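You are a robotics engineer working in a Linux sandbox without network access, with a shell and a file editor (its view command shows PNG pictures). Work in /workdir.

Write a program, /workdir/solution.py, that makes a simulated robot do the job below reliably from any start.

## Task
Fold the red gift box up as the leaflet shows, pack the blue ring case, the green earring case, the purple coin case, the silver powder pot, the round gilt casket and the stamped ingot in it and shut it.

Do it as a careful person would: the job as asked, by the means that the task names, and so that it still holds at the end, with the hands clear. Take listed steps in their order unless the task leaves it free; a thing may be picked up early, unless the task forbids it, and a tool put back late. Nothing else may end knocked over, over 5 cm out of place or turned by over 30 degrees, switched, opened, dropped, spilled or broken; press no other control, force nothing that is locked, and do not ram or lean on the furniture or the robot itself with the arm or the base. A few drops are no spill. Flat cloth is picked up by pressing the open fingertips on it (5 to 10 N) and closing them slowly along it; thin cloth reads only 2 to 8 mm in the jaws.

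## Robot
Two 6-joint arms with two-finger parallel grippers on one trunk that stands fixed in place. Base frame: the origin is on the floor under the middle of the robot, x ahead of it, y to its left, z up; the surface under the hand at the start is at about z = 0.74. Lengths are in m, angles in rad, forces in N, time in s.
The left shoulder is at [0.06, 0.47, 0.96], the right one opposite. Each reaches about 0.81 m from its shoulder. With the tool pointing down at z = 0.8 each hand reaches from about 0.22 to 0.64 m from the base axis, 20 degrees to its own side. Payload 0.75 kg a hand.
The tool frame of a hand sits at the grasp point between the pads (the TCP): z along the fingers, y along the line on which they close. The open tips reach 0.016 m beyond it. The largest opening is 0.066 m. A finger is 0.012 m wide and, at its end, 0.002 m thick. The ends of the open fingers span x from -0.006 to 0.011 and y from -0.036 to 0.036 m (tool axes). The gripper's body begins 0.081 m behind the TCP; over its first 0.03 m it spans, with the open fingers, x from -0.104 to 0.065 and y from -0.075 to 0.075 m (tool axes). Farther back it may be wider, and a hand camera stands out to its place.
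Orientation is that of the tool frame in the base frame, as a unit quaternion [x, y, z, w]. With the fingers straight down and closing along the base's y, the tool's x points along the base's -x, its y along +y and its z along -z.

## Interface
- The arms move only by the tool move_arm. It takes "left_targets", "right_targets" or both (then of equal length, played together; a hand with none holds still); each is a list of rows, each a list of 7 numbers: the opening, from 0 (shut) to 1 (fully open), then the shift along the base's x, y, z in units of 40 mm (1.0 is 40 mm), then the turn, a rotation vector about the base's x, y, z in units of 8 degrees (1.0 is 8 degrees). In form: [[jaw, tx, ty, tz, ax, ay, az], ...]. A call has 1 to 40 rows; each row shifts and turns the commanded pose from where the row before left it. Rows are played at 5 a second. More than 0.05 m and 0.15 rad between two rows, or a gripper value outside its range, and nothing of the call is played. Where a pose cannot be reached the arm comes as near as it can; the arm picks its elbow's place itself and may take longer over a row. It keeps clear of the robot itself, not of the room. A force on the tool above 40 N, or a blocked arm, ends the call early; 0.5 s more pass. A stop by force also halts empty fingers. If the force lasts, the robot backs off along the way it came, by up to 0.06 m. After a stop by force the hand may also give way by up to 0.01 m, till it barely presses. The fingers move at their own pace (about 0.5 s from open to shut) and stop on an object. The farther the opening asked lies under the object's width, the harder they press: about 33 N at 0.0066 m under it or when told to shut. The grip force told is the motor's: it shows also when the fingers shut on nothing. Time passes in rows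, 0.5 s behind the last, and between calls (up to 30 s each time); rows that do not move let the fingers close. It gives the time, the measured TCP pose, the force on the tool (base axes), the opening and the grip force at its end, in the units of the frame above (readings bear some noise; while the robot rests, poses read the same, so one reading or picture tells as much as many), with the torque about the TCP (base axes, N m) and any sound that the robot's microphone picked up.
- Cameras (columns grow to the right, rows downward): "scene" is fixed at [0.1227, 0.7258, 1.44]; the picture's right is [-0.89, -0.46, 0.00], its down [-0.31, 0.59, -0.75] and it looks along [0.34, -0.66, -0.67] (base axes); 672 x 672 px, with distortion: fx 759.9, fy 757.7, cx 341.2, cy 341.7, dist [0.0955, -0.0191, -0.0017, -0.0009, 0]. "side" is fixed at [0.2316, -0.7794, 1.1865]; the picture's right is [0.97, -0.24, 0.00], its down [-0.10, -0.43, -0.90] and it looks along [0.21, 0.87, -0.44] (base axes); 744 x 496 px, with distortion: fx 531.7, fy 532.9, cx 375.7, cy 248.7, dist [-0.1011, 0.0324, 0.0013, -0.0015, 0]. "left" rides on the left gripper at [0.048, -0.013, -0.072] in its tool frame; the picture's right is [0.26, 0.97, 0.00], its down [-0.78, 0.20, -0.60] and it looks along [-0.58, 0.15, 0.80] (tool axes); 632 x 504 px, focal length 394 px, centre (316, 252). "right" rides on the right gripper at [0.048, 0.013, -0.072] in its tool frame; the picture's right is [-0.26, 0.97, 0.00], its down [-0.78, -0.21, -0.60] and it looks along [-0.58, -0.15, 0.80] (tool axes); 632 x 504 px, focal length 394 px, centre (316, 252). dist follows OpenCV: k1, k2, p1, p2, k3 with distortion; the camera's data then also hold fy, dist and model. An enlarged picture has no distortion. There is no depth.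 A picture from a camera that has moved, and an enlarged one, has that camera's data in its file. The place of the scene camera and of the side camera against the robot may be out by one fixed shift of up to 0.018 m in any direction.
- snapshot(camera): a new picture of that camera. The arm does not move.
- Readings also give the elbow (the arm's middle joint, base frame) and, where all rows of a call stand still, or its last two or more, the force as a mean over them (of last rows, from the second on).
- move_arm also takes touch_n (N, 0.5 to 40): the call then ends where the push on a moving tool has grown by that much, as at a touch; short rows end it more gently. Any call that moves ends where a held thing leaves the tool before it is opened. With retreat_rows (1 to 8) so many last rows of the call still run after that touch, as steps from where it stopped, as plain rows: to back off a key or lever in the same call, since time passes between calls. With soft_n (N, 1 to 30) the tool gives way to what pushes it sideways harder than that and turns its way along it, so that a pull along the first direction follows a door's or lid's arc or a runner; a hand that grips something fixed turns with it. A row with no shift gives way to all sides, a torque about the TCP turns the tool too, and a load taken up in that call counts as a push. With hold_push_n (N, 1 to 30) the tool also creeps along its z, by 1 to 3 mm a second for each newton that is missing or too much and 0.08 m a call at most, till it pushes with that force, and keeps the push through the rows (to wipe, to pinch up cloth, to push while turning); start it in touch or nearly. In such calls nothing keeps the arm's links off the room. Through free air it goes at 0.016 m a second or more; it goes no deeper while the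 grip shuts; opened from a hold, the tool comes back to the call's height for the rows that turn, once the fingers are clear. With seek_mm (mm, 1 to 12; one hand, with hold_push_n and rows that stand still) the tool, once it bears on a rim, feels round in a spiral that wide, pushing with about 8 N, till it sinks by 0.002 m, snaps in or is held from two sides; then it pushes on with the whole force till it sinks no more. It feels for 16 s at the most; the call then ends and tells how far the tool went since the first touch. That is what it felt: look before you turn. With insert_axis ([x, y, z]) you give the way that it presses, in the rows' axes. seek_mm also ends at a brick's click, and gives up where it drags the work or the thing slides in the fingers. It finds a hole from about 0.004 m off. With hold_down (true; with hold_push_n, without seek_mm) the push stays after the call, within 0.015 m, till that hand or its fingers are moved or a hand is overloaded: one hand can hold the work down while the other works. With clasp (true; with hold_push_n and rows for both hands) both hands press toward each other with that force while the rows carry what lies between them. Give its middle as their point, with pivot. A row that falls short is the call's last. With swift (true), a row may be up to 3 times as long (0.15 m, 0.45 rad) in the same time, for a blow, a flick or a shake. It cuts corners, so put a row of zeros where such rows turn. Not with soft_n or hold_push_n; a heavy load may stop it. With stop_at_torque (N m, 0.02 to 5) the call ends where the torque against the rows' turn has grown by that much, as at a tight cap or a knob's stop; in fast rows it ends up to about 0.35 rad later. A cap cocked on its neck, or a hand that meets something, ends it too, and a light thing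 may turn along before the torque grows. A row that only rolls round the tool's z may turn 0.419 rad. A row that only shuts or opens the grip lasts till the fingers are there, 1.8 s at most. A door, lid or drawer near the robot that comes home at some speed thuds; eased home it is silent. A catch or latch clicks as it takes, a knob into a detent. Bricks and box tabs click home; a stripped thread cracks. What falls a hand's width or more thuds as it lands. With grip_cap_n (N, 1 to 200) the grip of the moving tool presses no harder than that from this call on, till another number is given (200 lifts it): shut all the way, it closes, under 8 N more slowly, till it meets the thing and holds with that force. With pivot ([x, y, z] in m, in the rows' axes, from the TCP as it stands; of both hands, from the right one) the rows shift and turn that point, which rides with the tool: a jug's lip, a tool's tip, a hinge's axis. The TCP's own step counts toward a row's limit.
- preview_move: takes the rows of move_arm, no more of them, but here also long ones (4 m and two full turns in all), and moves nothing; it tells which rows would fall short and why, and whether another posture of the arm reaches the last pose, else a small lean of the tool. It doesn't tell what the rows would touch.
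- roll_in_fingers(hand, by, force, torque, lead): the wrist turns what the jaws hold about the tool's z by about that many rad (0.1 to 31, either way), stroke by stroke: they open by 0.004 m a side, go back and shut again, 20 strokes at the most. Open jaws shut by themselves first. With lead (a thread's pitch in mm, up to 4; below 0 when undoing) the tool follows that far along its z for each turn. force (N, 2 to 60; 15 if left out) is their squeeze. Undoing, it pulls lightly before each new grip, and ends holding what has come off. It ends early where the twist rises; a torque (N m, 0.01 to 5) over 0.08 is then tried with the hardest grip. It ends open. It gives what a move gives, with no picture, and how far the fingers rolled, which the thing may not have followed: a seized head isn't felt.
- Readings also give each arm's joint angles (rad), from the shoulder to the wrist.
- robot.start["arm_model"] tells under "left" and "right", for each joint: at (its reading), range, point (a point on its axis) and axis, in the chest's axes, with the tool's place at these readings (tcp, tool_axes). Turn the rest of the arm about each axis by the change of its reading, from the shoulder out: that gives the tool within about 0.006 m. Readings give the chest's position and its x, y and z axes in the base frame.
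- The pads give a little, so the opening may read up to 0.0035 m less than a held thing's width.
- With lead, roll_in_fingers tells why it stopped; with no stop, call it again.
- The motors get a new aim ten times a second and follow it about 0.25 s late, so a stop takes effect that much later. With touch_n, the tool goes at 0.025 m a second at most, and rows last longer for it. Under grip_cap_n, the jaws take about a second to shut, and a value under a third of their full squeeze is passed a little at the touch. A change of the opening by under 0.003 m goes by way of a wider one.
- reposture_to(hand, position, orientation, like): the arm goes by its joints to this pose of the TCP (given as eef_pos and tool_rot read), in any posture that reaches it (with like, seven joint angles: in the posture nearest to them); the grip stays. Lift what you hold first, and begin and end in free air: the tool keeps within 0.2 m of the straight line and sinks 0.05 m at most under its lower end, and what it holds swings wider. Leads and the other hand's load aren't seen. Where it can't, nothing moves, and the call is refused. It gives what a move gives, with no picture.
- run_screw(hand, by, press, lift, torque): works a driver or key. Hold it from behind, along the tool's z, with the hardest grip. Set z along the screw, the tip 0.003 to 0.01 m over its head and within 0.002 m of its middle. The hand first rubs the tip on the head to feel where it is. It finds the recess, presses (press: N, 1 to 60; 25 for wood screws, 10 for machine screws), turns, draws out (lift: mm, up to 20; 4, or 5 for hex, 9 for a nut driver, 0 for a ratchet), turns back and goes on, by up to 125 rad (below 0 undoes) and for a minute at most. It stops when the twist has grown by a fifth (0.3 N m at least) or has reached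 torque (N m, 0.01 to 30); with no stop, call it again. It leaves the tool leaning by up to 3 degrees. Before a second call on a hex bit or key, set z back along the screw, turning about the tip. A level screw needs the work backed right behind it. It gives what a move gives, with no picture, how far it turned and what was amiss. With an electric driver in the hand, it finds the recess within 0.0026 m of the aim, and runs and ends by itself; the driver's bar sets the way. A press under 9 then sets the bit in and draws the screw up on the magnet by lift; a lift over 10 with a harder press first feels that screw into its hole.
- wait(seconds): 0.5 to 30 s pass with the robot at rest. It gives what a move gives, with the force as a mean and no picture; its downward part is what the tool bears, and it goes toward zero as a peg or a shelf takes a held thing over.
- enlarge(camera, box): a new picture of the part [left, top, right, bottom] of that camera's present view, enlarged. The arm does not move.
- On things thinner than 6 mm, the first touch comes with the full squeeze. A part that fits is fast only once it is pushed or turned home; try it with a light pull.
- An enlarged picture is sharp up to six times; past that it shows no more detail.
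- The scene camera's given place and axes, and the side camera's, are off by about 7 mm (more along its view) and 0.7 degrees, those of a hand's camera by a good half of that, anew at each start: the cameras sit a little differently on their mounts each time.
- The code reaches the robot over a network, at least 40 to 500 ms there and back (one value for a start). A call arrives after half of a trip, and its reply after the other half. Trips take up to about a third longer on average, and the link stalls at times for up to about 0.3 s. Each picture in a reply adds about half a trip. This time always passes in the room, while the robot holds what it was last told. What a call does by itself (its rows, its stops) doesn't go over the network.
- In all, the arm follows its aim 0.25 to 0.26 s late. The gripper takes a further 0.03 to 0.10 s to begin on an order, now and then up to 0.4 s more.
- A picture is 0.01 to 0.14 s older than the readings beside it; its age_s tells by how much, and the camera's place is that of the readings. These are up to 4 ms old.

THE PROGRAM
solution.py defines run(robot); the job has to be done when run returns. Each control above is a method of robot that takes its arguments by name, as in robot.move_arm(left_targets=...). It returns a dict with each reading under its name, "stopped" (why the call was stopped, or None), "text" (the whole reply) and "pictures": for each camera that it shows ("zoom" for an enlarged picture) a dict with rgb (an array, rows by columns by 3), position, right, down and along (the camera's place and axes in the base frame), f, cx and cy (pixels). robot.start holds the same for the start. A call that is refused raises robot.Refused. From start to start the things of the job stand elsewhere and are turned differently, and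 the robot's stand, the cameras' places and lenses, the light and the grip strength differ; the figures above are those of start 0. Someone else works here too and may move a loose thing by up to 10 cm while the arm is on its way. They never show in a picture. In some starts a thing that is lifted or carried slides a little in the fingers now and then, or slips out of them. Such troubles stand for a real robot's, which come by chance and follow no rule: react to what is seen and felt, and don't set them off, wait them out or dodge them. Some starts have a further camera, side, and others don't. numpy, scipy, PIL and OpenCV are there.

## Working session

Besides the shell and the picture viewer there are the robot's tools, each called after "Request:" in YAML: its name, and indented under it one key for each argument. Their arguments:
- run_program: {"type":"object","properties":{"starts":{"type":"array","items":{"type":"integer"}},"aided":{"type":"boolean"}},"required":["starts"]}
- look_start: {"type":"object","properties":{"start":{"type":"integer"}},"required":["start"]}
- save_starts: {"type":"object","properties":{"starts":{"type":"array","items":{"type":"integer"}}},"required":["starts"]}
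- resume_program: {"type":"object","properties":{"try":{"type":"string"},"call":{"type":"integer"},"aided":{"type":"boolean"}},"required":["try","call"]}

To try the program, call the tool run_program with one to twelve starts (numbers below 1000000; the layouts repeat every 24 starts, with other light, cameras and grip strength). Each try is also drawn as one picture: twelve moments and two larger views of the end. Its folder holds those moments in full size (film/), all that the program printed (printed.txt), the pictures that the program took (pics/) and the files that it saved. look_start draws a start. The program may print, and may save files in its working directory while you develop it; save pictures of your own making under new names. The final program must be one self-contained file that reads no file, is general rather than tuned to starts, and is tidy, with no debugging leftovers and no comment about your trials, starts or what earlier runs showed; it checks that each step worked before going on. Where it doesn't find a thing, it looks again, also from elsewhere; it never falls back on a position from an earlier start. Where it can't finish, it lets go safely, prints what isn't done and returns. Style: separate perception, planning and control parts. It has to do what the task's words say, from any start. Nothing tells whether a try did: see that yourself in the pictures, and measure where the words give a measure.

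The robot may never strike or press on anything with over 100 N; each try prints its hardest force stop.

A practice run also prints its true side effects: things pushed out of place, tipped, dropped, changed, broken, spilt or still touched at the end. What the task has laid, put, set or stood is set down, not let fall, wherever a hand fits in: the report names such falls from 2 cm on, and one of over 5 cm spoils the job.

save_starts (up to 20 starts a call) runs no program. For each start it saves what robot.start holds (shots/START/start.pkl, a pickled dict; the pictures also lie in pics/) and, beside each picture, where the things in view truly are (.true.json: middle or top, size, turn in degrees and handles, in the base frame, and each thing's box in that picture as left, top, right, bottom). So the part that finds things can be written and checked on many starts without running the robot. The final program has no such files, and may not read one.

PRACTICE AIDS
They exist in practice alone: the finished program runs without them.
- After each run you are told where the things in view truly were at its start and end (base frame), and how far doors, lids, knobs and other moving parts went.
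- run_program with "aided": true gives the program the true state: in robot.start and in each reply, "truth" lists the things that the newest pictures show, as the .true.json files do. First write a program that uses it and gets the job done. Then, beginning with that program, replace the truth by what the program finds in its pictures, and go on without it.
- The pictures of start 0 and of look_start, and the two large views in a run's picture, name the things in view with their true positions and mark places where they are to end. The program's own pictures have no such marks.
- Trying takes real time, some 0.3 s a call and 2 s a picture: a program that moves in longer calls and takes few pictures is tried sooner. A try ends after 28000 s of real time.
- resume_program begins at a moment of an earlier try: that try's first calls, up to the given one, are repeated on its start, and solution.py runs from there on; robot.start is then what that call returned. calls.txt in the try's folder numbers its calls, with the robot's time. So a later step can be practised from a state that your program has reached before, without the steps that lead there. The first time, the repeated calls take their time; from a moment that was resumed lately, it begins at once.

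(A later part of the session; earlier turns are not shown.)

Request:
run_program:
  starts: [0,2,5,8,9,11,14,21]
  aided: true

```text
start 0: the program ran to its end; ended at 778 s after 307 calls; force stops 1, the hardest at 40 N; side effects: none; picture: runs/024_start0/film.png
truly, at the start (base frame, m): red gift box middle [0.438, -0.005, 0.741], turned 19.0 degrees; blue ring case middle [0.552, 0.461, 0.75], turned 47.0 degrees; red gift box inside top [0.438, -0.004, 0.743], turned 19.0 degrees; green earring case middle [0.59, 0.241, 0.749], turned -49.0 degrees; purple coin case middle [0.335, -0.35, 0.748], turned 166.0 degrees; silver powder pot middle [0.438, 0.351, 0.75], turned -133.0 degrees; round gilt casket middle [0.392, -0.256, 0.75], turned -58.0 degrees; stamped ingot middle [0.494, -0.247, 0.748], turned -142.0 degrees; red gift box left front ear middle [0.356, -0.134, 0.741], turned to -0.0 degrees (shut 90.0, open 0.0); red gift box left side middle [0.325, -0.044, 0.741], turned to 0.0 degrees (shut 90.0, open 0.0); red gift box left lid wing middle [0.275, 0.132, 0.741], turned to 0.0 degrees (shut 90.0, open 0.0); red gift box lid middle [0.38, 0.165, 0.741], turned to -0.0 degrees (shut 90.0, open 0.0); red gift box left back ear middle [0.295, 0.043, 0.741], turned to 0.0 degrees (shut 90.0, open 0.0); red gift box back wall middle [0.408, 0.082, 0.741], turned to -0.0 degrees (shut 90.0, open 0.0); red gift box lid flap middle [0.353, 0.244, 0.741], turned to 0.0 degrees (shut 90.0, open 0.0); red gift box front wall middle [0.469, -0.093, 0.741], turned to -0.0 degrees (shut 90.0, open 0.0)
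truly, at the end (base frame, m): red gift box middle [0.406, -0.057, 0.741], turned 0.0 degrees; blue ring case middle [0.552, 0.461, 0.75], turned 47.0 degrees; red gift box inside top [0.406, -0.055, 0.743], turned 0.0 degrees; green earring case middle [0.597, 0.241, 0.749], turned -55.0 degrees; purple coin case middle [0.335, -0.35, 0.748], turned 166.0 degrees; silver powder pot middle [0.438, 0.433, 0.75], turned -118.0 degrees; round gilt casket middle [0.419, -0.341, 0.75], turned -58.0 degrees; stamped ingot middle [0.526, -0.32, 0.748], turned -150.0 degrees; red gift box inner wall middle [0.406, -0.148, 0.812], turned to 21.3 degrees (shut 90.0, open 0.0); red gift box wall top middle [0.406, -0.151, 0.786], turned to 16.9 degrees (shut 90.0, open 0.0); red gift box lid flap middle [0.406, 0.206, 0.742], turned to 0.2 degrees (shut 90.0, open 0.0); red gift box left front ear middle [0.329, -0.123, 0.774], turned to 89.4 degrees (shut 90.0, open 0.0); red gift box front wall middle [0.406, -0.138, 0.762], turned to 59.8 degrees (shut 90.0, open 0.0); red gift box left lid wing middle [0.297, 0.126, 0.742], turned to 0.1 degrees (shut 90.0, open 0.0); red gift box lid middle [0.406, 0.123, 0.742], turned to -0.2 degrees (shut 90.0, open 0.0); red gift box right front ear middle [0.483, -0.124, 0.774], turned to 88.3 degrees (shut 90.0, open 0.0)
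truly, parts that move: red gift box left front ear turns from 90 (shut) to 0 (open) degrees: -0 at the start, -25.8 to 156.1 on the way, 89.4 at the end; red gift box left side turns from 90 (shut) to 0 (open) degrees: 0 at the start, 0 to 145.5 on the way, 69.4 at the end; red gift box left lid wing turns from 90 (shut) to 0 (open) degrees: 0 at the start, 0 to 0.2 on the way, 0.1 at the end; red gift box lid turns from 90 (shut) to 0 (open) degrees: -0 at the start, -0.3 to 1 on the way, -0.2 at the end; red gift box left back ear turns from 90 (shut) to 0 (open) degrees: 0 at the start, -25.7 to 156.8 on the way, 87.4 at the end; red gift box back wall turns from 90 (shut) to 0 (open) degrees: -0 at the start, -0.8 to 1.1 on the way, 0.2 at the end; red gift box lid flap turns from 90 (shut) to 0 (open) degrees: 0 at the start, 0 to 0.2 on the way, 0.2 at the end; red gift box front wall turns from 90 (shut) to 0 (open) degrees: -0 at the start, -1.4 to 104.5 on the way, 59.8 at the end
Stopped: the box cannot be made out. Not done: fold the front wall and lock its tabs; fold the lid's wings and flap; pack the blue ring case; pack the green earring case; pack the purple coin case; pack the silver powder pot; pack the round gilt casket; pack the stamped ingot; shut the lid

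start 2: the program ran to its end; ended at 839 s after 401 calls; force stops 3, the hardest at 40 N; side effects: none; picture: runs/024_start2/film.png
truly, at the start (base frame, m): red gift box middle [0.425, 0.047, 0.741], turned -24.0 degrees; blue ring case middle [0.467, 0.39, 0.75], turned -166.0 degrees; red gift box inside top [0.426, 0.049, 0.743], turned -24.0 degrees; green earring case middle [0.371, 0.373, 0.749], turned 4.0 degrees; purple coin case middle [0.479, -0.193, 0.748], turned -29.0 degrees; silver powder pot middle [0.451, 0.467, 0.75], turned -173.0 degrees; round gilt casket middle [0.547, -0.199, 0.75], turned -59.0 degrees; stamped ingot middle [0.36, -0.398, 0.748], turned -117.0 degrees; red gift box left front ear middle [0.277, 0.01, 0.741], turned to -0.0 degrees (shut 90.0, open 0.0); red gift box inner wall middle [0.365, -0.086, 0.741], turned to 0.0 degrees (shut 90.0, open 0.0); red gift box wall top middle [0.376, -0.062, 0.741], turned to -0.0 degrees (shut 90.0, open 0.0); red gift box front wall middle [0.387, -0.037, 0.741], turned to -0.0 degrees (shut 90.0, open 0.0); red gift box left side middle [0.316, 0.097, 0.741], turned to 0.0 degrees (shut 90.0, open 0.0); red gift box right front ear middle [0.495, -0.089, 0.741], turned to -0.0 degrees (shut 90.0, open 0.0); red gift box left back ear middle [0.354, 0.181, 0.741], turned to 0.0 degrees (shut 90.0, open 0.0); red gift box right side middle [0.534, -0.003, 0.741], turned to 0.0 degrees (shut 90.0, open 0.0)
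truly, at the end (base frame, m): red gift box middle [0.41, -0.046, 0.741], turned 3.0 degrees; blue ring case middle [0.467, 0.39, 0.75], turned -166.0 degrees; red gift box inside top [0.41, -0.044, 0.743], turned 3.0 degrees; green earring case middle [0.348, 0.453, 0.749], turned 0.0 degrees; purple coin case middle [0.493, -0.319, 0.748], turned -59.0 degrees; silver powder pot middle [0.451, 0.467, 0.75], turned -173.0 degrees; round gilt casket middle [0.563, -0.278, 0.75], turned -58.0 degrees; stamped ingot middle [0.36, -0.398, 0.748], turned -117.0 degrees; red gift box lid flap middle [0.397, 0.217, 0.742], turned to 0.3 degrees (shut 90.0, open 0.0); red gift box wall top middle [0.415, -0.143, 0.783], turned to 18.1 degrees (shut 90.0, open 0.0); red gift box inner wall middle [0.414, -0.125, 0.799], turned to 74.2 degrees (shut 90.0, open 0.0); red gift box left front ear middle [0.343, -0.116, 0.768], turned to 88.7 degrees (shut 90.0, open 0.0); red gift box left lid wing middle [0.292, 0.132, 0.742], turned to 0.2 degrees (shut 90.0, open 0.0); red gift box front wall middle [0.414, -0.129, 0.761], turned to 54.8 degrees (shut 90.0, open 0.0); red gift box lid middle [0.401, 0.134, 0.742], turned to -0.2 degrees (shut 90.0, open 0.0); wooden cloth tray middle [0.455, -0.555, 0.75], turned 0.0 degrees
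truly, parts that move: red gift box left front ear turns from 90 (shut) to 0 (open) degrees: -0 at the start, -19.1 to 156.5 on the way, 88.7 at the end; red gift box inner wall turns from 90 (shut) to 0 (open) degrees: 0 at the start, 0 to 127 on the way, 74.2 at the end; red gift box wall top turns from 90 (shut) to 0 (open) degrees: -0 at the start, -0.3 to 37.2 on the way, 18.1 at the end; red gift box front wall turns from 90 (shut) to 0 (open) degrees: -0 at the start, -1.8 to 95.4 on the way, 54.8 at the end; red gift box left side turns from 90 (shut) to 0 (open) degrees: 0 at the start, 0 to 143 on the way, 84.7 at the end; red gift box right front ear turns from 90 (shut) to 0 (open) degrees: -0 at the start, -17.1 to 154.7 on the way, 88.3 at the end; red gift box left back ear turns from 90 (shut) to 0 (open) degrees: 0 at the start, -19.1 to 155.9 on the way, 87.4 at the end; red gift box right side turns from 90 (shut) to 0 (open) degrees: 0 at the start, 0 to 144 on the way, 84.4 at the end
Stopped: the tabs of the inner wall do not take. Not done: fold the front wall and lock its tabs; fold the lid's wings and flap; pack the blue ring case; pack the green earring case; pack the purple coin case; pack the silver powder pot; pack the round gilt casket; pack the stamped ingot; shut the lid

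start 5: the program ran to its end; ended at 853 s after 362 calls; force stops 1, the hardest at 40 N; side effects: none; picture: runs/024_start5/film.png
truly, at the start (base frame, m): red gift box middle [0.456, -0.042, 0.741], turned 3.0 degrees; blue ring case middle [0.622, 0.405, 0.75], turned 167.0 degrees; red gift box inside top [0.456, -0.041, 0.743], turned 3.0 degrees; green earring case middle [0.334, 0.342, 0.749], turned 64.0 degrees; purple coin case middle [0.418, -0.273, 0.748], turned 38.0 degrees; silver powder pot middle [0.409, 0.334, 0.75], turned -176.0 degrees; round gilt casket middle [0.585, -0.263, 0.75], turned -178.0 degrees; stamped ingot middle [0.425, -0.357, 0.748], turned -3.0 degrees; red gift box left front ear middle [0.341, -0.143, 0.741], turned to -0.0 degrees (shut 90.0, open 0.0); red gift box left side middle [0.336, -0.049, 0.741], turned to 0.0 degrees (shut 90.0, open 0.0); red gift box lid middle [0.446, 0.138, 0.741], turned to -0.0 degrees (shut 90.0, open 0.0); red gift box left lid wing middle [0.337, 0.135, 0.741], turned to 0.0 degrees (shut 90.0, open 0.0); red gift box lid flap middle [0.442, 0.221, 0.741], turned to 0.0 degrees (shut 90.0, open 0.0); red gift box back wall middle [0.451, 0.05, 0.741], turned to -0.0 degrees (shut 90.0, open 0.0); red gift box front wall middle [0.461, -0.135, 0.741], turned to -0.0 degrees (shut 90.0, open 0.0); red gift box left back ear middle [0.331, 0.043, 0.741], turned to 0.0 degrees (shut 90.0, open 0.0)
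truly, at the end (base frame, m): red gift box middle [0.416, -0.02, 0.741], turned 5.0 degrees; blue ring case middle [0.622, 0.405, 0.75], turned 167.0 degrees; red gift box inside top [0.415, -0.018, 0.743], turned 5.0 degrees; green earring case middle [0.365, 0.418, 0.749], turned 0.0 degrees; purple coin case middle [0.497, -0.293, 0.748], turned 34.0 degrees; silver powder pot middle [0.447, 0.4, 0.75], turned -144.0 degrees; round gilt casket middle [0.585, -0.263, 0.75], turned -178.0 degrees; stamped ingot middle [0.425, -0.357, 0.748], turned -3.0 degrees; red gift box lid flap middle [0.394, 0.241, 0.766], turned to 0.2 degrees (shut 90.0, open 0.0); red gift box left lid wing middle [0.291, 0.153, 0.756], turned to 0.3 degrees (shut 90.0, open 0.0); red gift box lid middle [0.401, 0.159, 0.756], turned to -0.5 degrees (shut 90.0, open 0.0); red gift box inner wall middle [0.428, -0.163, 0.752], turned to 23.8 degrees (shut 90.0, open 0.0); red gift box right lid wing middle [0.51, 0.171, 0.756], turned to 0.3 degrees (shut 90.0, open 0.0); red gift box wall top middle [0.426, -0.139, 0.742], turned to 2.4 degrees (shut 90.0, open 0.0); red gift box left front ear middle [0.353, -0.095, 0.766], turned to 81.8 degrees (shut 90.0, open 0.0); red gift box front wall middle [0.423, -0.112, 0.742], turned to 0.0 degrees (shut 90.0, open 0.0)
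truly, parts that move: red gift box left front ear turns from 90 (shut) to 0 (open) degrees: -0 at the start, -31.1 to 156.8 on the way, 81.8 at the end; red gift box left side turns from 90 (shut) to 0 (open) degrees: 0 at the start, 0 to 149.4 on the way, 87.1 at the end; red gift box lid turns from 90 (shut) to 0 (open) degrees: -0 at the start, -0.5 to 2.2 on the way, -0.5 at the end; red gift box left lid wing turns from 90 (shut) to 0 (open) degrees: 0 at the start, 0 to 0.3 on the way, 0.3 at the end; red gift box lid flap turns from 90 (shut) to 0 (open) degrees: 0 at the start, 0 to 0.3 on the way, 0.2 at the end; red gift box back wall turns from 90 (shut) to 0 (open) degrees: -0 at the start, -1.3 to 33.2 on the way, 7.7 at the end; red gift box front wall turns from 90 (shut) to 0 (open) degrees: -0 at the start, -1.9 to 4.3 on the way, 0 at the end; red gift box left back ear turns from 90 (shut) to 0 (open) degrees: 0 at the start, -31.6 to 160.2 on the way, 88.5 at the end
Stopped: the box cannot be made out. Not done: fold the front wall and lock its tabs; fold the lid's wings and flap; pack the blue ring case; pack the green earring case; pack the purple coin case; pack the silver powder pot; pack the round gilt casket; pack the stamped ingot; shut the lid

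start 8: the program ran to its end; ended at 1055 s after 499 calls; force stops 2, the hardest at 40 N; side effects: none; picture: runs/024_start8/film.png
truly, at the start (base frame, m): red gift box middle [0.455, 0.085, 0.741], turned 25.0 degrees; blue ring case middle [0.509, 0.388, 0.75], turned 87.0 degrees; red gift box inside top [0.455, 0.086, 0.743], turned 25.0 degrees; green earring case middle [0.402, 0.513, 0.749], turned 126.0 degrees; purple coin case middle [0.525, -0.331, 0.748], turned 17.0 degrees; silver powder pot middle [0.634, 0.44, 0.75], turned -158.0 degrees; round gilt casket middle [0.432, -0.143, 0.75], turned -45.0 degrees; stamped ingot middle [0.528, -0.183, 0.748], turned -16.0 degrees; red gift box left front ear middle [0.387, -0.052, 0.741], turned to -0.0 degrees (shut 90.0, open 0.0); red gift box left side middle [0.346, 0.034, 0.741], turned to 0.0 degrees (shut 90.0, open 0.0); red gift box front wall middle [0.495, 0.001, 0.741], turned to -0.0 degrees (shut 90.0, open 0.0); red gift box wall top middle [0.506, -0.024, 0.741], turned to -0.0 degrees (shut 90.0, open 0.0); red gift box left back ear middle [0.308, 0.118, 0.741], turned to 0.0 degrees (shut 90.0, open 0.0); red gift box inner wall middle [0.517, -0.048, 0.741], turned to -0.0 degrees (shut 90.0, open 0.0); red gift box right lid wing middle [0.477, 0.297, 0.741], turned to 0.0 degrees (shut 90.0, open 0.0); red gift box back wall middle [0.416, 0.169, 0.741], turned to -0.0 degrees (shut 90.0, open 0.0)
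truly, at the end (base frame, m): red gift box middle [0.421, -0.047, 0.741], turned 3.0 degrees; blue ring case middle [0.509, 0.388, 0.75], turned 87.0 degrees; red gift box inside top [0.421, -0.045, 0.743], turned 3.0 degrees; green earring case middle [0.402, 0.513, 0.749], turned 126.0 degrees; purple coin case middle [0.525, -0.331, 0.748], turned 17.0 degrees; silver powder pot middle [0.634, 0.44, 0.75], turned -158.0 degrees; round gilt casket middle [0.548, -0.242, 0.75], turned -60.0 degrees; stamped ingot middle [0.446, -0.352, 0.748], turned 30.0 degrees; red gift box lid flap middle [0.408, 0.216, 0.742], turned to 0.2 degrees (shut 90.0, open 0.0); wooden cloth tray middle [0.455, -0.505, 0.75], turned 0.0 degrees; red gift box wall top middle [0.426, -0.145, 0.782], turned to 45.0 degrees (shut 90.0, open 0.0); red gift box inner wall middle [0.425, -0.122, 0.792], turned to 65.5 degrees (shut 90.0, open 0.0); red gift box left front ear middle [0.356, -0.117, 0.767], turned to 88.4 degrees (shut 90.0, open 0.0); red gift box left lid wing middle [0.302, 0.13, 0.742], turned to 0.3 degrees (shut 90.0, open 0.0); red gift box front wall middle [0.425, -0.131, 0.76], turned to 51.8 degrees (shut 90.0, open 0.0); red gift box lid middle [0.412, 0.133, 0.742], turned to -0.2 degrees (shut 90.0, open 0.0)
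truly, parts that move: red gift box left front ear turns from 90 (shut) to 0 (open) degrees: -0 at the start, -26.8 to 156.5 on the way, 88.4 at the end; red gift box left side turns from 90 (shut) to 0 (open) degrees: 0 at the start, 0 to 147.4 on the way, 86.1 at the end; red gift box front wall turns from 90 (shut) to 0 (open) degrees: -0 at the start, -0.7 to 91.5 on the way, 51.8 at the end; red gift box wall top turns from 90 (shut) to 0 (open) degrees: -0 at the start, -0.1 to 81.4 on the way, 45 at the end; red gift box left back ear turns from 90 (shut) to 0 (open) degrees: 0 at the start, -27.1 to 156.6 on the way, 88.4 at the end; red gift box inner wall turns from 90 (shut) to 0 (open) degrees: -0 at the start, -0 to 112.4 on the way, 65.5 at the end; red gift box right lid wing turns from 90 (shut) to 0 (open) degrees: 0 at the start, 0 to 0.2 on the way, 0.2 at the end; red gift box back wall turns from 90 (shut) to 0 (open) degrees: -0 at the start, -0.8 to 2.9 on the way, 0.1 at the end
Stopped: the tabs of the inner wall do not take. Not done: fold the front wall and lock its tabs; fold the lid's wings and flap; pack the blue ring case; pack the green earring case; pack the purple coin case; pack the silver powder pot; pack the round gilt casket; pack the stamped ingot; shut the lid

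start 9: the program ran to its end; ended at 524 s after 203 calls; force stops 10, the hardest at 40 N; side effects: none; picture: runs/024_start9/film.png
truly, at the start (base frame, m): red gift box middle [0.419, -0.042, 0.741], turned 7.0 degrees; blue ring case middle [0.664, 0.365, 0.75], turned -158.0 degrees; red gift box inside top [0.419, -0.04, 0.743], turned 7.0 degrees; green earring case middle [0.483, 0.416, 0.749], turned 84.0 degrees; purple coin case middle [0.399, -0.418, 0.748], turned 163.0 degrees; silver powder pot middle [0.416, 0.374, 0.75], turned -161.0 degrees; round gilt casket middle [0.571, -0.289, 0.75], turned -100.0 degrees; stamped ingot middle [0.46, -0.252, 0.748], turned 50.0 degrees; red gift box left front ear middle [0.311, -0.15, 0.741], turned to -0.0 degrees (shut 90.0, open 0.0); red gift box left lid wing middle [0.289, 0.127, 0.741], turned to 0.0 degrees (shut 90.0, open 0.0); red gift box lid middle [0.398, 0.137, 0.741], turned to -0.0 degrees (shut 90.0, open 0.0); red gift box left side middle [0.3, -0.056, 0.741], turned to 0.0 degrees (shut 90.0, open 0.0); red gift box left back ear middle [0.289, 0.036, 0.741], turned to 0.0 degrees (shut 90.0, open 0.0); red gift box front wall middle [0.43, -0.134, 0.741], turned to -0.0 degrees (shut 90.0, open 0.0); red gift box wall top middle [0.433, -0.161, 0.741], turned to -0.0 degrees (shut 90.0, open 0.0); red gift box back wall middle [0.408, 0.05, 0.741], turned to -0.0 degrees (shut 90.0, open 0.0)
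truly, at the end (base frame, m): red gift box middle [0.444, 0.06, 0.742], turned 4.0 degrees; blue ring case middle [0.664, 0.365, 0.75], turned -158.0 degrees; red gift box inside top [0.444, 0.062, 0.743], turned 4.0 degrees; green earring case middle [0.483, 0.416, 0.749], turned 84.0 degrees; purple coin case middle [0.399, -0.418, 0.748], turned 163.0 degrees; silver powder pot middle [0.375, 0.444, 0.75], turned -140.0 degrees; round gilt casket middle [0.571, -0.289, 0.75], turned -100.0 degrees; stamped ingot middle [0.488, -0.326, 0.748], turned 1.0 degrees; red gift box lid flap middle [0.427, 0.323, 0.742], turned to 0.2 degrees (shut 90.0, open 0.0); red gift box left lid wing middle [0.323, 0.236, 0.742], turned to 0.5 degrees (shut 90.0, open 0.0); red gift box lid middle [0.433, 0.24, 0.742], turned to -0.2 degrees (shut 90.0, open 0.0); red gift box left back ear middle [0.324, 0.145, 0.756], turned to 0.1 degrees (shut 90.0, open 0.0); red gift box back wall middle [0.438, 0.152, 0.742], turned to 0.1 degrees (shut 90.0, open 0.0); red gift box right lid wing middle [0.542, 0.25, 0.742], turned to 0.3 degrees (shut 90.0, open 0.0); wooden cloth tray middle [0.455, -0.605, 0.75], turned 0.0 degrees; red gift box inner wall middle [0.454, -0.086, 0.742], turned to -0.1 degrees (shut 90.0, open 0.0)
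truly, parts that move: red gift box left front ear turns from 90 (shut) to 0 (open) degrees: -0 at the start, -0 to 0.2 on the way, 0.1 at the end; red gift box left lid wing turns from 90 (shut) to 0 (open) degrees: 0 at the start, 0 to 0.5 on the way, 0.5 at the end; red gift box lid turns from 90 (shut) to 0 (open) degrees: -0 at the start, -0.4 to 0.1 on the way, -0.2 at the end; red gift box left side turns from 90 (shut) to 0 (open) degrees: 0 at the start, 0 to 78.9 on the way, 38.1 at the end; red gift box left back ear turns from 90 (shut) to 0 (open) degrees: 0 at the start, 0 to 0.1 on the way, 0.1 at the end; red gift box front wall turns from 90 (shut) to 0 (open) degrees: -0 at the start, -0.1 to 0.6 on the way, 0.5 at the end; red gift box wall top turns from 90 (shut) to 0 (open) degrees: -0 at the start, -0 to 0.8 on the way, 0.5 at the end; red gift box back wall turns from 90 (shut) to 0 (open) degrees: -0 at the start, -0.2 to 0.3 on the way, 0.1 at the end
Stopped: the side- does not stay up. Not done: fold the side walls up; fold the ears in; fold the front wall and lock its tabs; fold the lid's wings and flap; pack the blue ring case; pack the green earring case; pack the purple coin case; pack the silver powder pot; pack the round gilt casket; pack the stamped ingot; shut the lid

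start 11: the program ran to its end; ended at 917 s after 433 calls; force stops 3, the hardest at 40 N; side effects: none; picture: runs/024_start11/film.png
truly, at the start (base frame, m): red gift box middle [0.479, 0.035, 0.741], turned 2.0 degrees; blue ring case middle [0.543, 0.421, 0.75], turned 42.0 degrees; red gift box inside top [0.478, 0.037, 0.743], turned 2.0 degrees; green earring case middle [0.443, 0.375, 0.749], turned 57.0 degrees; purple coin case middle [0.382, -0.201, 0.748], turned -13.0 degrees; silver powder pot middle [0.368, 0.362, 0.75], turned 140.0 degrees; round gilt casket middle [0.684, -0.359, 0.75], turned 21.0 degrees; stamped ingot middle [0.461, -0.312, 0.748], turned 165.0 degrees; red gift box left lid wing middle [0.364, 0.215, 0.741], turned to 0.0 degrees (shut 90.0, open 0.0); red gift box left back ear middle [0.356, 0.124, 0.741], turned to 0.0 degrees (shut 90.0, open 0.0); red gift box lid middle [0.474, 0.215, 0.741], turned to -0.0 degrees (shut 90.0, open 0.0); red gift box back wall middle [0.476, 0.128, 0.741], turned to -0.0 degrees (shut 90.0, open 0.0); red gift box left side middle [0.358, 0.032, 0.741], turned to 0.0 degrees (shut 90.0, open 0.0); red gift box lid flap middle [0.471, 0.298, 0.741], turned to 0.0 degrees (shut 90.0, open 0.0); red gift box left front ear middle [0.361, -0.063, 0.741], turned to -0.0 degrees (shut 90.0, open 0.0); red gift box right lid wing middle [0.583, 0.221, 0.741], turned to 0.0 degrees (shut 90.0, open 0.0)
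truly, at the end (base frame, m): red gift box middle [0.407, -0.052, 0.741], turned 2.0 degrees; blue ring case middle [0.543, 0.421, 0.75], turned 42.0 degrees; red gift box inside top [0.407, -0.051, 0.743], turned 2.0 degrees; green earring case middle [0.467, 0.462, 0.749], turned 0.0 degrees; purple coin case middle [0.337, -0.341, 0.748], turned -59.0 degrees; silver powder pot middle [0.391, 0.44, 0.75], turned 155.0 degrees; round gilt casket middle [0.684, -0.359, 0.75], turned 21.0 degrees; stamped ingot middle [0.461, -0.312, 0.748], turned 165.0 degrees; red gift box lid flap middle [0.397, 0.211, 0.742], turned to 0.1 degrees (shut 90.0, open 0.0); red gift box wall top middle [0.41, -0.151, 0.782], turned to 30.3 degrees (shut 90.0, open 0.0); red gift box inner wall middle [0.409, -0.131, 0.796], turned to 71.4 degrees (shut 90.0, open 0.0); red gift box left front ear middle [0.341, -0.121, 0.766], turned to 88.6 degrees (shut 90.0, open 0.0); red gift box front wall middle [0.41, -0.136, 0.76], turned to 51.8 degrees (shut 90.0, open 0.0); red gift box left lid wing middle [0.291, 0.127, 0.742], turned to 0.2 degrees (shut 90.0, open 0.0); red gift box lid middle [0.4, 0.128, 0.742], turned to -0.1 degrees (shut 90.0, open 0.0); red gift box right front ear middle [0.477, -0.117, 0.766], turned to 87.6 degrees (shut 90.0, open 0.0)
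truly, parts that move: red gift box left lid wing turns from 90 (shut) to 0 (open) degrees: 0 at the start, 0 to 0.2 on the way, 0.2 at the end; red gift box left back ear turns from 90 (shut) to 0 (open) degrees: 0 at the start, -28.4 to 156.5 on the way, 87.4 at the end; red gift box lid turns from 90 (shut) to 0 (open) degrees: -0 at the start, -0.3 to 2.7 on the way, -0.1 at the end; red gift box back wall turns from 90 (shut) to 0 (open) degrees: -0 at the start, -2.5 to 3.8 on the way, 0.1 at the end; red gift box left side turns from 90 (shut) to 0 (open) degrees: 0 at the start, 0 to 148.5 on the way, 87.4 at the end; red gift box lid flap turns from 90 (shut) to 0 (open) degrees: 0 at the start, 0 to 0.1 on the way, 0.1 at the end; red gift box left front ear turns from 90 (shut) to 0 (open) degrees: -0 at the start, -28 to 157.1 on the way, 88.6 at the end; red gift box right lid wing turns from 90 (shut) to 0 (open) degrees: 0 at the start, 0 to 0.3 on the way, 0.2 at the end
Stopped: the tabs of the inner wall do not take. Not done: fold the front wall and lock its tabs; fold the lid's wings and flap; pack the blue ring case; pack the green earring case; pack the purple coin case; pack the silver powder pot; pack the round gilt casket; pack the stamped ingot; shut the lid

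start 14: the program ran to its end; ended at 763 s after 328 calls; force stops 1, the hardest at 40 N; side effects: none; picture: runs/024_start14/film.png
truly, at the start (base frame, m): red gift box middle [0.454, -0.03, 0.741], turned -10.0 degrees; blue ring case middle [0.497, 0.305, 0.75], turned 22.0 degrees; red gift box inside top [0.454, -0.028, 0.743], turned -10.0 degrees; green earring case middle [0.351, 0.311, 0.749], turned 17.0 degrees; purple coin case middle [0.348, -0.316, 0.748], turned 33.0 degrees; silver powder pot middle [0.464, 0.44, 0.75], turned -9.0 degrees; round gilt casket middle [0.504, -0.465, 0.75], turned 118.0 degrees; stamped ingot middle [0.451, -0.264, 0.748], turned -18.0 degrees; red gift box left front ear middle [0.319, -0.102, 0.741], turned to -0.0 degrees (shut 90.0, open 0.0); red gift box front wall middle [0.438, -0.121, 0.741], turned to -0.0 degrees (shut 90.0, open 0.0); red gift box wall top middle [0.433, -0.147, 0.741], turned to -0.0 degrees (shut 90.0, open 0.0); red gift box left side middle [0.336, -0.008, 0.741], turned to 0.0 degrees (shut 90.0, open 0.0); red gift box inner wall middle [0.428, -0.173, 0.741], turned to -0.0 degrees (shut 90.0, open 0.0); red gift box left back ear middle [0.352, 0.082, 0.741], turned to 0.0 degrees (shut 90.0, open 0.0); red gift box left lid wing middle [0.379, 0.17, 0.741], turned to 0.0 degrees (shut 90.0, open 0.0); red gift box back wall middle [0.471, 0.062, 0.741], turned to -0.0 degrees (shut 90.0, open 0.0)
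truly, at the end (base frame, m): red gift box middle [0.406, -0.057, 0.742], turned 1.0 degrees; blue ring case middle [0.572, 0.337, 0.75], turned -33.0 degrees; red gift box inside top [0.406, -0.055, 0.743], turned 1.0 degrees; green earring case middle [0.352, 0.408, 0.749], turned -1.0 degrees; purple coin case middle [0.376, -0.463, 0.748], turned -4.0 degrees; silver powder pot middle [0.464, 0.44, 0.75], turned -9.0 degrees; round gilt casket middle [0.504, -0.465, 0.75], turned 118.0 degrees; stamped ingot middle [0.471, -0.344, 0.748], turned 30.0 degrees; red gift box inner wall middle [0.407, -0.15, 0.812], turned to 16.1 degrees (shut 90.0, open 0.0); red gift box lid flap middle [0.402, 0.207, 0.742], turned to 0.2 degrees (shut 90.0, open 0.0); red gift box wall top middle [0.407, -0.151, 0.785], turned to 18.6 degrees (shut 90.0, open 0.0); red gift box left front ear middle [0.33, -0.123, 0.773], turned to 89.7 degrees (shut 90.0, open 0.0); red gift box front wall middle [0.407, -0.138, 0.762], turned to 59.0 degrees (shut 90.0, open 0.0); red gift box left lid wing middle [0.294, 0.125, 0.742], turned to 0.4 degrees (shut 90.0, open 0.0); red gift box lid middle [0.404, 0.124, 0.742], turned to -0.0 degrees (shut 90.0, open 0.0); red gift box right front ear middle [0.485, -0.122, 0.774], turned to 88.5 degrees (shut 90.0, open 0.0)
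truly, parts that move: red gift box left front ear turns from 90 (shut) to 0 (open) degrees: -0 at the start, -43 to 157 on the way, 89.7 at the end; red gift box front wall turns from 90 (shut) to 0 (open) degrees: -0 at the start, -2.5 to 104.2 on the way, 59 at the end; red gift box wall top turns from 90 (shut) to 0 (open) degrees: -0 at the start, -0.2 to 42.1 on the way, 18.6 at the end; red gift box left side turns from 90 (shut) to 0 (open) degrees: 0 at the start, 0 to 150.4 on the way, 70.8 at the end; red gift box inner wall turns from 90 (shut) to 0 (open) degrees: -0 at the start, -0 to 33.9 on the way, 16.1 at the end; red gift box left back ear turns from 90 (shut) to 0 (open) degrees: 0 at the start, -43 to 155.8 on the way, 86.8 at the end; red gift box left lid wing turns from 90 (shut) to 0 (open) degrees: 0 at the start, 0 to 0.5 on the way, 0.4 at the end; red gift box back wall turns from 90 (shut) to 0 (open) degrees: -0 at the start, -2.7 to 2.5 on the way, 0 at the end
Stopped: the box cannot be made out. Not done: fold the front wall and lock its tabs; fold the lid's wings and flap; pack the blue ring case; pack the green earring case; pack the purple coin case; pack the silver powder pot; pack the round gilt casket; pack the stamped ingot; shut the lid

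start 21: the program ran to its end; ended at 1156 s after 542 calls; force stops 4, the hardest at 40 N; side effects: none; picture: runs/024_start21/film.png
truly, at the start (base frame, m): red gift box middle [0.431, -0.061, 0.741], turned 13.0 degrees; blue ring case middle [0.557, 0.42, 0.75], turned -50.0 degrees; red gift box inside top [0.43, -0.059, 0.743], turned 13.0 degrees; green earring case middle [0.448, 0.379, 0.749], turned 89.0 degrees; purple coin case middle [0.598, -0.258, 0.748], turned 3.0 degrees; silver powder pot middle [0.364, 0.348, 0.75], turned -38.0 degrees; round gilt casket middle [0.47, -0.443, 0.75], turned 73.0 degrees; stamped ingot middle [0.722, -0.223, 0.748], turned 47.0 degrees; red gift box left lid wing middle [0.282, 0.093, 0.741], turned to 0.0 degrees (shut 90.0, open 0.0); red gift box lid middle [0.39, 0.115, 0.741], turned to -0.0 degrees (shut 90.0, open 0.0); red gift box lid flap middle [0.371, 0.196, 0.741], turned to 0.0 degrees (shut 90.0, open 0.0); blue work t-shirt middle [0.399, -0.809, 0.79]; red gift box back wall middle [0.41, 0.03, 0.741], turned to -0.0 degrees (shut 90.0, open 0.0); red gift box left back ear middle [0.293, 0.002, 0.741], turned to 0.0 degrees (shut 90.0, open 0.0); red gift box right lid wing middle [0.496, 0.142, 0.741], turned to 0.0 degrees (shut 90.0, open 0.0); red gift box right back ear middle [0.527, 0.056, 0.741], turned to 0.0 degrees (shut 90.0, open 0.0)
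truly, at the end (base frame, m): red gift box middle [0.418, -0.048, 0.741], turned 3.0 degrees; blue ring case middle [0.557, 0.42, 0.75], turned -50.0 degrees; red gift box inside top [0.418, -0.046, 0.743], turned 3.0 degrees; green earring case middle [0.444, 0.459, 0.749], turned -179.0 degrees; purple coin case middle [0.598, -0.258, 0.748], turned 3.0 degrees; silver powder pot middle [0.368, 0.428, 0.75], turned -23.0 degrees; round gilt casket middle [0.47, -0.443, 0.75], turned 73.0 degrees; stamped ingot middle [0.722, -0.223, 0.748], turned 47.0 degrees; red gift box lid flap middle [0.405, 0.215, 0.742], turned to 0.2 degrees (shut 90.0, open 0.0); red gift box wall top middle [0.422, -0.145, 0.782], turned to 51.8 degrees (shut 90.0, open 0.0); red gift box inner wall middle [0.421, -0.121, 0.79], turned to 63.8 degrees (shut 90.0, open 0.0); red gift box left front ear middle [0.352, -0.118, 0.767], turned to 87.5 degrees (shut 90.0, open 0.0); red gift box left lid wing middle [0.299, 0.13, 0.742], turned to 0.2 degrees (shut 90.0, open 0.0); red gift box front wall middle [0.422, -0.131, 0.76], turned to 51.9 degrees (shut 90.0, open 0.0); red gift box lid middle [0.409, 0.132, 0.742], turned to -0.2 degrees (shut 90.0, open 0.0); wooden cloth tray middle [0.455, -0.605, 0.75], turned 0.0 degrees
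truly, parts that move: red gift box left lid wing turns from 90 (shut) to 0 (open) degrees: 0 at the start, 0 to 0.2 on the way, 0.2 at the end; red gift box lid turns from 90 (shut) to 0 (open) degrees: -0 at the start, -0.4 to 2.1 on the way, -0.2 at the end; red gift box lid flap turns from 90 (shut) to 0 (open) degrees: 0 at the start, 0 to 0.3 on the way, 0.2 at the end; red gift box back wall turns from 90 (shut) to 0 (open) degrees: -0 at the start, -0.7 to 2 on the way, 0.1 at the end; red gift box left back ear turns from 90 (shut) to 0 (open) degrees: 0 at the start, -28 to 156.9 on the way, 87.3 at the end; red gift box right lid wing turns from 90 (shut) to 0 (open) degrees: 0 at the start, 0 to 0.4 on the way, 0.3 at the end; red gift box right back ear turns from 90 (shut) to 0 (open) degrees: 0 at the start, -37 to 153.7 on the way, 87.6 at the end; red gift box left front ear turns from 90 (shut) to 0 (open) degrees: -0 at the start, -28 to 157.1 on the way, 87.5 at the end
Stopped: the tabs of the inner wall do not take. Not done: fold the front wall and lock its tabs; fold the lid's wings and flap; pack the blue ring case; pack the green earring case; pack the purple coin case; pack the silver powder pot; pack the round gilt casket; pack the stamped ingot; shut the lid
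```

```bash
cd /workdir; cat lg.sh; grep -n "^==" runs/024_start2/log.txt | cut -c1-120 | tr '\n' ';'; echo; n=$(grep -n "== plough_front" runs/024_start2/log.txt | head -1 | cut -d: -f1); sed -n "$((n-8)),$((n+60))p" runs/024_start2/log.txt | sed -e 's/be[+-]=[0-9]* //g; s/ B\[[^]]*\],[-0-9]*,t[0-9]*$//' | cut -c1-190
```

```text
#!/bin/bash
# lg.sh RUN START [from-pattern]
f=$(ls -d /workdir/runs/$1_start$2*|head -1)/log.txt
awk -v p="${3:-==}" 'index($0,p){on=1} on' $f | sed -e 's/(the readings are from after the stop)//; s/ ; the commanded.*//; s/; the commanded.*//; s/ [a-z+-]*=-\?1\b//g; s/ B\[0\.[0-9]*, [^t]*t0$//; s/ True / /' | cut -c1-190
1:== survey  t=0;10:== search 6 t=38;18:== clear  t=68;19:== shift_thing green earring case left [0.370 0.371 0.740] c93 l0 g66.0 -> [0.350 0.450 0.740] c90 true[0.371 0.373 0;26:== shift_thing round gilt casket right [0.542 -0.202 0.740] c120 l0 g66.0 -> [0.560 -0.280 0.740] c120 true[0.547 -0.;34:== shift_thing purple coin case right [0.476 -0.196 0.740] c150 l0 g66.0 -> [0.490 -0.320 0.740] c120 true[0.479 -0.1;41:== crease ('side-', (86, 154)) t=127;42:== slide [0.399 0.06  0.   ] t=131;53:== slide [0.399 0.06  0.   ] t=153;62:== slide [0.399 0.06  0.   ] t=169;71:== slide [0.399 0.06  0.   ] t=185;81:== prise left lean4 rest-0 t=205;87:== prise left lean4 rest24 t=218;93:== wrap left lean4 rest41 goal154 t=231;99:== wrap left lean8 rest79 goal154 t=252;107:== crease ('side+', (86, 154)) t=285;108:== carry [0.405 0.06  0.   ] t=285;115:== prise left lean12 rest-0 t=306;123:== prise left lean12 rest17 t=322;129:== prise left lean12 rest32 t=337;136:== wrap left lean12 rest59 goal154 t=351;143:== carry [0.395 0.05  0.   ] t=378;151:== fold_ear back ear- t=403;158:== fold_ear back ear+ t=430;166:== carry [ 0.405 -0.06   0.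   ] t=465;174:== fold_ear front ear- t=490;181:== fold_ear front ear+ t=517;189:== search 6 t=550;196:== clear  t=565;197:== crease ('inner', (14,)) t=565;199:== prise right lean4 rest-1 t=567;209:== prise right lean6 rest14 t=583;220:== plough_front  t=615;225:== roll_inner_wall tight t=628;253:== roll_inner_wall tight t=674;278:== roll_inner_wall tight t=720;303:== roll_inner_wall tight t=766;323:== squeeze_front  t=792;336:== withdraw  t=809;340:== end t=839 clicks 0 | front=55 inner=74 fe-=89 top=18 B[0.410 -0.046 0.741],3,t0;
#255 prise:1671 r at[-9 -142 2] e[-0.4 0.3 -0.6] F[-5 -4 21] o54.2 | inner=14 fe-=87 s-=85 fe+=88 s+=84
#256 prise:1677 r at[-8 -131 20] e[0.9 -2.5 -2.8] F[-6 -12 15] o39.1 | inner=63 fe-=87 s-=84 fe+=88 s+=84 top=7
#257 leave:1648 r at[-6 -143 59] e[1.8 0.4 -0.7] F[9 8 -5] o66.0 | inner=28 fe-=87 s-=84 fe+=88 s+=84
#259 look locate:1535 r ok 110/115 m0,0 56/57 1.5s B[0.4047 -0.0447 1.5] top=5 inner=24 s+=84 fe+=88 s-=83 fe-=87 | inner=28 fe-=87 s-=84 fe+=88 s+=84
#264 look locate:1541 l ok 194/199 m0,1 1.0s B[0.4050 -0.0447 1.5] top=5 inner=24 s+=83 fe+=88 s-=84 fe-=87 | fe-=87 s-=84
#266 hold_down:1559 l at[13 52 3] e[2.8 -0.4 -0.0] F[-3 4 12] o0.0 | s-=84 fe+=88 s+=84
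#267 hold_down:1561 l at[13 51 2] e[0.2 -0.2 -0.5] F[-8 10 26] o0.0 | s-=84 fe+=88 s+=84
#269 look locate:1535 r ok 75/83 m0,0 0.6s B[0.4051 -0.0444 1.5] top=5 inner=24 s+=84 fe+=88 s-=84 fe-=87 | inner=28 s-=84 s+=84
== plough_front  t=615
#271 plough_front:1788 r at[-1 -141 15] e[-0.9 1.5 -0.7] F[-7 -4 5] o30.1 | inner=28 fe+=88 s+=84
#272 plough_front:1788 r at[-1 -130 51] e[-0.9 -2.2 -5.7] F[-1 -1 -9] o30.5 | front=13 inner=39 fe+=88 s+=84 top=7
#273 plough_front:1788 r at[3 -56 97] e[3.2 -2.7 -0.1] F[-8 -7 4] o30.4 | front=68 inner=48 fe+=88 s+=84 top=10
#274 plough_front:1791 r at[-0 -167 88] e[-0.5 0.3 -0.5] F[9 2 -6] o29.9 | front=31 inner=29 s+=84 top=3
== roll_inner_wall tight t=628
#276 roll_inner_wall:1808 r at[0 -129 43] e[0.3 -1.0 -0.1] F[-8 -4 4] o0.1 | front=32 inner=29 fe+=88 s+=84 top=3
#277 roll_inner_wall:1808 r at[2 -118 45] e[1.6 -1.9 0.9] F[-1 -2 -3] o0.1 | front=40 inner=30 fe-=87 fe+=88 top=3
#278 roll_inner_wall:1808 r at[5 -104 55] e[4.9 -0.2 6.0] F[0 -3 -9] o0.1 | front=55 inner=30 fe-=87 fe+=88 top=3
#279 roll_inner_wall:1808 r at[5 -100 57] e[5.2 -1.6 5.6] F[-8 -6 3] o9.2 | front=63 inner=31 fe-=87 fe+=88 top=4
#280 roll_inner_wall:1808 r at[4 -95 57] e[4.0 -1.4 4.2] F[-6 -6 4] o19.6 | front=71 inner=32 fe-=87 fe+=88 top=5
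#281 roll_inner_wall:1808 r at[0 -83 56] e[0.1 0.1 1.3] F[-5 -7 4] o25.8 | front=83 inner=35 fe-=88 fe+=88 top=5
#282 roll_inner_wall:1808 r at[-1 -77 55] e[-0.6 1.6 -0.9] F[-6 -7 5] o29.7 | front=90 inner=34 fe-=90 fe+=90 top=5
#283 roll_inner_wall:1808 r at[-1 -74 54] e[-0.6 -1.0 0.5] F[-6 -7 6] o29.7 | front=91 inner=41 fe-=91 fe+=91 top=9
#284 roll_inner_wall:1808 r at[-1 -69 52] e[-0.7 -1.6 0.1] F[-10 -11 8] o29.4 | front=92 inner=50 fe-=118 fe+=115 top=14
#285 roll_inner_wall:1808 r at[1 -62 51] e[1.5 3.0 2.8] F[-8 -10 8] o28.4 | front=95 inner=59 fe-=123 fe+=139 top=17
#286 roll_inner_wall:1808 r at[1 -60 49] e[1.4 1.7 5.1] F[-7 -8 12] o26.6 | front=95 inner=65 fe-=120 fe+=135 top=21
#287 roll_inner_wall:1808 r at[2 -58 51] e[1.8 3.6 8.6] F[-9 -12 19] o23.2 | front=95 inner=64 fe-=121 fe+=135 top=23
#288 roll_inner_wall:1808 r at[2 -57 51] e[2.1 4.2 11.9] F[-13 -14 29] o21.0 | front=95 inner=61 fe-=122 fe+=130 top=26
#289   TEXT stopped in row 2 (right hand): the force on the tool passed its limit at 40 N (the readings are from after the
#289 roll_inner_wall:1808 BLOCKED r at[3 -57 53] e[2.9 4.5 17.5] F[4 1 5] o21.9 | front=95 inner=58 fe-=124 fe+=130 top=27
#290 roll_inner_wall:1811 r at[7 -48 143] e[4.6 5.2 4.8] F[1 1 -7] o66.0 | inner=33 s-=78 s+=80 top=11
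#291 zoom | inner=33 s-=78 s+=80 top=11
#292 let_go:1568 l at[17 47 60] e[2.3 -3.3 4.3] F[4 -5 -7] o0.0 | inner=33 s-=78 fe+=88 s+=80 top=11
#293 park:1505 l at[-62 402 219] e[2.7 -4.6 8.9] F[7 -2 1] o66.0 | front=54 inner=33 fe-=89 top=11
#293 park:1505 r at[-79 -310 219] e[4.4 3.9 8.7] F[8 3 0] o66.0 | front=54 inner=33 fe-=89 top=11
#297 look locate:1541 r ok 138/202 m1,6 110/128 2.2s B[0.4052 -0.0431 1.6] front=51 top=9 inner=36 s+=84 fe+=88 s-=84 fe-=87 | front=54 inner=33 fe-=89 s-=78 fe+=88 top=11
#299 look locate:1541 l FAIL 95/225 m1,1 0.8s B[0.4052 -0.0431 1.6] front=51 top=7 inner=39 s+=83 fe+=88 s-=84 fe-=87 | front=54 inner=33 fe-=89 s-=78 top=11
#299 look locate:1541 l ok 171/225 m1,1 0.9s B[0.4054 -0.0443 1.7] front=51 top=7 inner=40 s+=82 fe+=87 s-=79 fe-=87 | front=54 inner=33 fe-=89 s-=78 top=11
#301 hold_down:1559 l at[13 52 3] e[3.5 0.3 -0.2] F[1 1 9] o0.0 | inner=33 fe-=89 s-=78 s+=80
#302 hold_down:1561 l at[14 52 2] e[0.1 -0.0 -0.4] F[-7 8 24] o0.0 | fe-=89 s-=78 fe+=88 s+=80
#304 look locate:1535 r FAIL 26/37 m0,3 0.5s B[0.4054 -0.0443 1.7] front=51 top=7 inner=40 s+=81 fe+=87 s-=79 fe-=87 | inner=33 s-=78 s+=80 top=11
#304 look locate:1535 r ok 29/36 m1,3 0.6s B[0.4072 -0.0445 2.1] front=50 top=7 inner=40 s+=81 fe+=87 s-=79 fe-=87 | inner=33 s-=78 s+=80 top=11
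== roll_inner_wall tight t=674
#306 roll_inner_wall:1808 r at[-0 -128 42] e[-0.4 0.4 -0.7] F[-7 -2 5] o0.1 | front=53 inner=33 fe+=88 s+=80 top=11
#307 roll_inner_wall:1808 r at[0 -117 46] e[0.5 -0.5 1.8] F[-2 -1 -3] o0.1 | front=53 inner=33 fe-=89 fe+=88 top=11
#308 roll_inner_wall:1808 r at[2 -104 55] e[1.6 0.1 6.3] F[0 -0 -6] o0.1 | front=54 inner=33 fe-=89 fe+=88 top=11
#309 roll_inner_wall:1808 r at[4 -101 56] e[3.9 -1.9 5.1] F[-7 -4 3] o9.6 | front=60 inner=33 fe-=89 fe+=88 top=11
#310 roll_inner_wall:1808 r at[2 -94 56] e[2.0 -0.8 2.5] F[-8 -5 4] o20.0 | front=70 inner=34 fe-=89 fe+=88 top=12
#311 roll_inner_wall:1808 r at[1 -84 56] e[1.5 -0.8 1.2] F[-7 -5 4] o25.6 | front=80 inner=34 fe-=89 fe+=88 top=12
#312 roll_inner_wall:1808 r at[0 -77 55] e[0.4 1.3 -0.4] F[-4 -3 5] o30.2 | front=87 inner=34 fe-=89 fe+=89 top=12
#313 roll_inner_wall:1808 r at[0 -73 55] e[0.0 0.1 1.3] F[-7 -6 5] o30.1 | front=90 inner=36 fe-=92 fe+=91 top=13
#314 roll_inner_wall:1808 r at[0 -68 52] e[0.3 -0.3 0.6] F[-7 -7 7] o30.1 | front=93 inner=44 fe-=103 fe+=105 top=18
#315 roll_inner_wall:1808 r at[0 -64 50] e[0.3 1.0 2.3] F[-9 -8 7] o28.3 | front=94 inner=52 fe-=114 fe+=120 top=24
#316 roll_inner_wall:1808 r at[1 -61 50] e[1.1 0.7 5.2] F[-9 -10 16] o26.2 | front=95 inner=56 fe-=118 fe+=125 top=27
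#317 roll_inner_wall:1808 r at[2 -60 51] e[1.8 2.3 8.8] F[-16 -15 24] o23.5 | front=95 inner=55 fe-=119 fe+=124 top=28
#318   TEXT stopped in row 2 (right hand): the force on the tool passed its limit at 40 N (the readings are from after the
#318 roll_inner_wall:1808 BLOCKED r at[2 -58 52] e[2.4 3.8 12.8] F[5 4 6] o20.9 | front=95 inner=53 fe-=122 fe+=122 top=30
#319 roll_inner_wall:1811 r at[6 -49 145] e[3.6 4.7 7.8] F[0 1 -6] o65.5 | inner=33 s-=78 s+=78 top=13
#320 zoom | inner=33 s-=78 s+=78 top=13
#321 let_go:1568 l at[16 48 63] e[3.3 -3.7 7.2] F[8 -7 -7] o0.0 | inner=33 s-=78 s+=78 top=13
#322 park:1505 l at[-58 400 221] e[4.5 -6.8 11.3] F[7 -4 -0] o66.0 | front=54 inner=33 fe-=89 top=13
#322 park:1505 r at[-85 -312 219] e[3.7 0.7 9.2] F[9 4 0] o65.5 | front=54 inner=33 fe-=89 top=13
#326 look locate:1541 r ok 130/195 m1,7 103/123 1.9s B[0.4055 -0.0444 1.7] front=52 top=11 inner=36 s+=81 fe+=87 s-=79 fe-=87 | front=54 inner=33 fe-=89 s-=78 fe+=88 top=13
#328 look locate:1541 l ok 195/222 m1,1 1.0s B[0.4065 -0.0448 1.8] front=53 top=5 inner=42 s+=79 fe+=87 s-=78 fe-=86 | front=54 inner=33 fe-=89 s-=78 top=13
#330 hold_down:1559 l at[12 53 3] e[2.1 0.9 -0.2] F[-8 8 15] o0.0 | inner=33 fe-=89 s-=78 s+=78
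#331 hold_down:1561 l at[12 53 2] e[0.1 -0.1 -0.3] F[-5 7 25] o0.0 | inner=33 fe-=89 s-=78 s+=78
#333 look locate:1535 r ok 43/55 m0,2 0.6s B[0.4065 -0.0453 1.7] front=53 top=5 inner=42 s+=79 fe+=87 s-=78 fe-=87 | inner=33 s-=78 s+=78 top=13
== roll_inner_wall tight t=720
#335 roll_inner_wall:1808 r at[1 -128 43] e[0.5 0.3 0.1] F[-7 -4 4] o0.0 | front=54 inner=33 fe-=89 fe+=88 top=13
#336 roll_inner_wall:1808 r at[-0 -116 45] e[-0.4 -0.4 0.4] F[-1 -2 -4] o0.0 | front=54 inner=33 fe-=89 fe+=88 top=13
```

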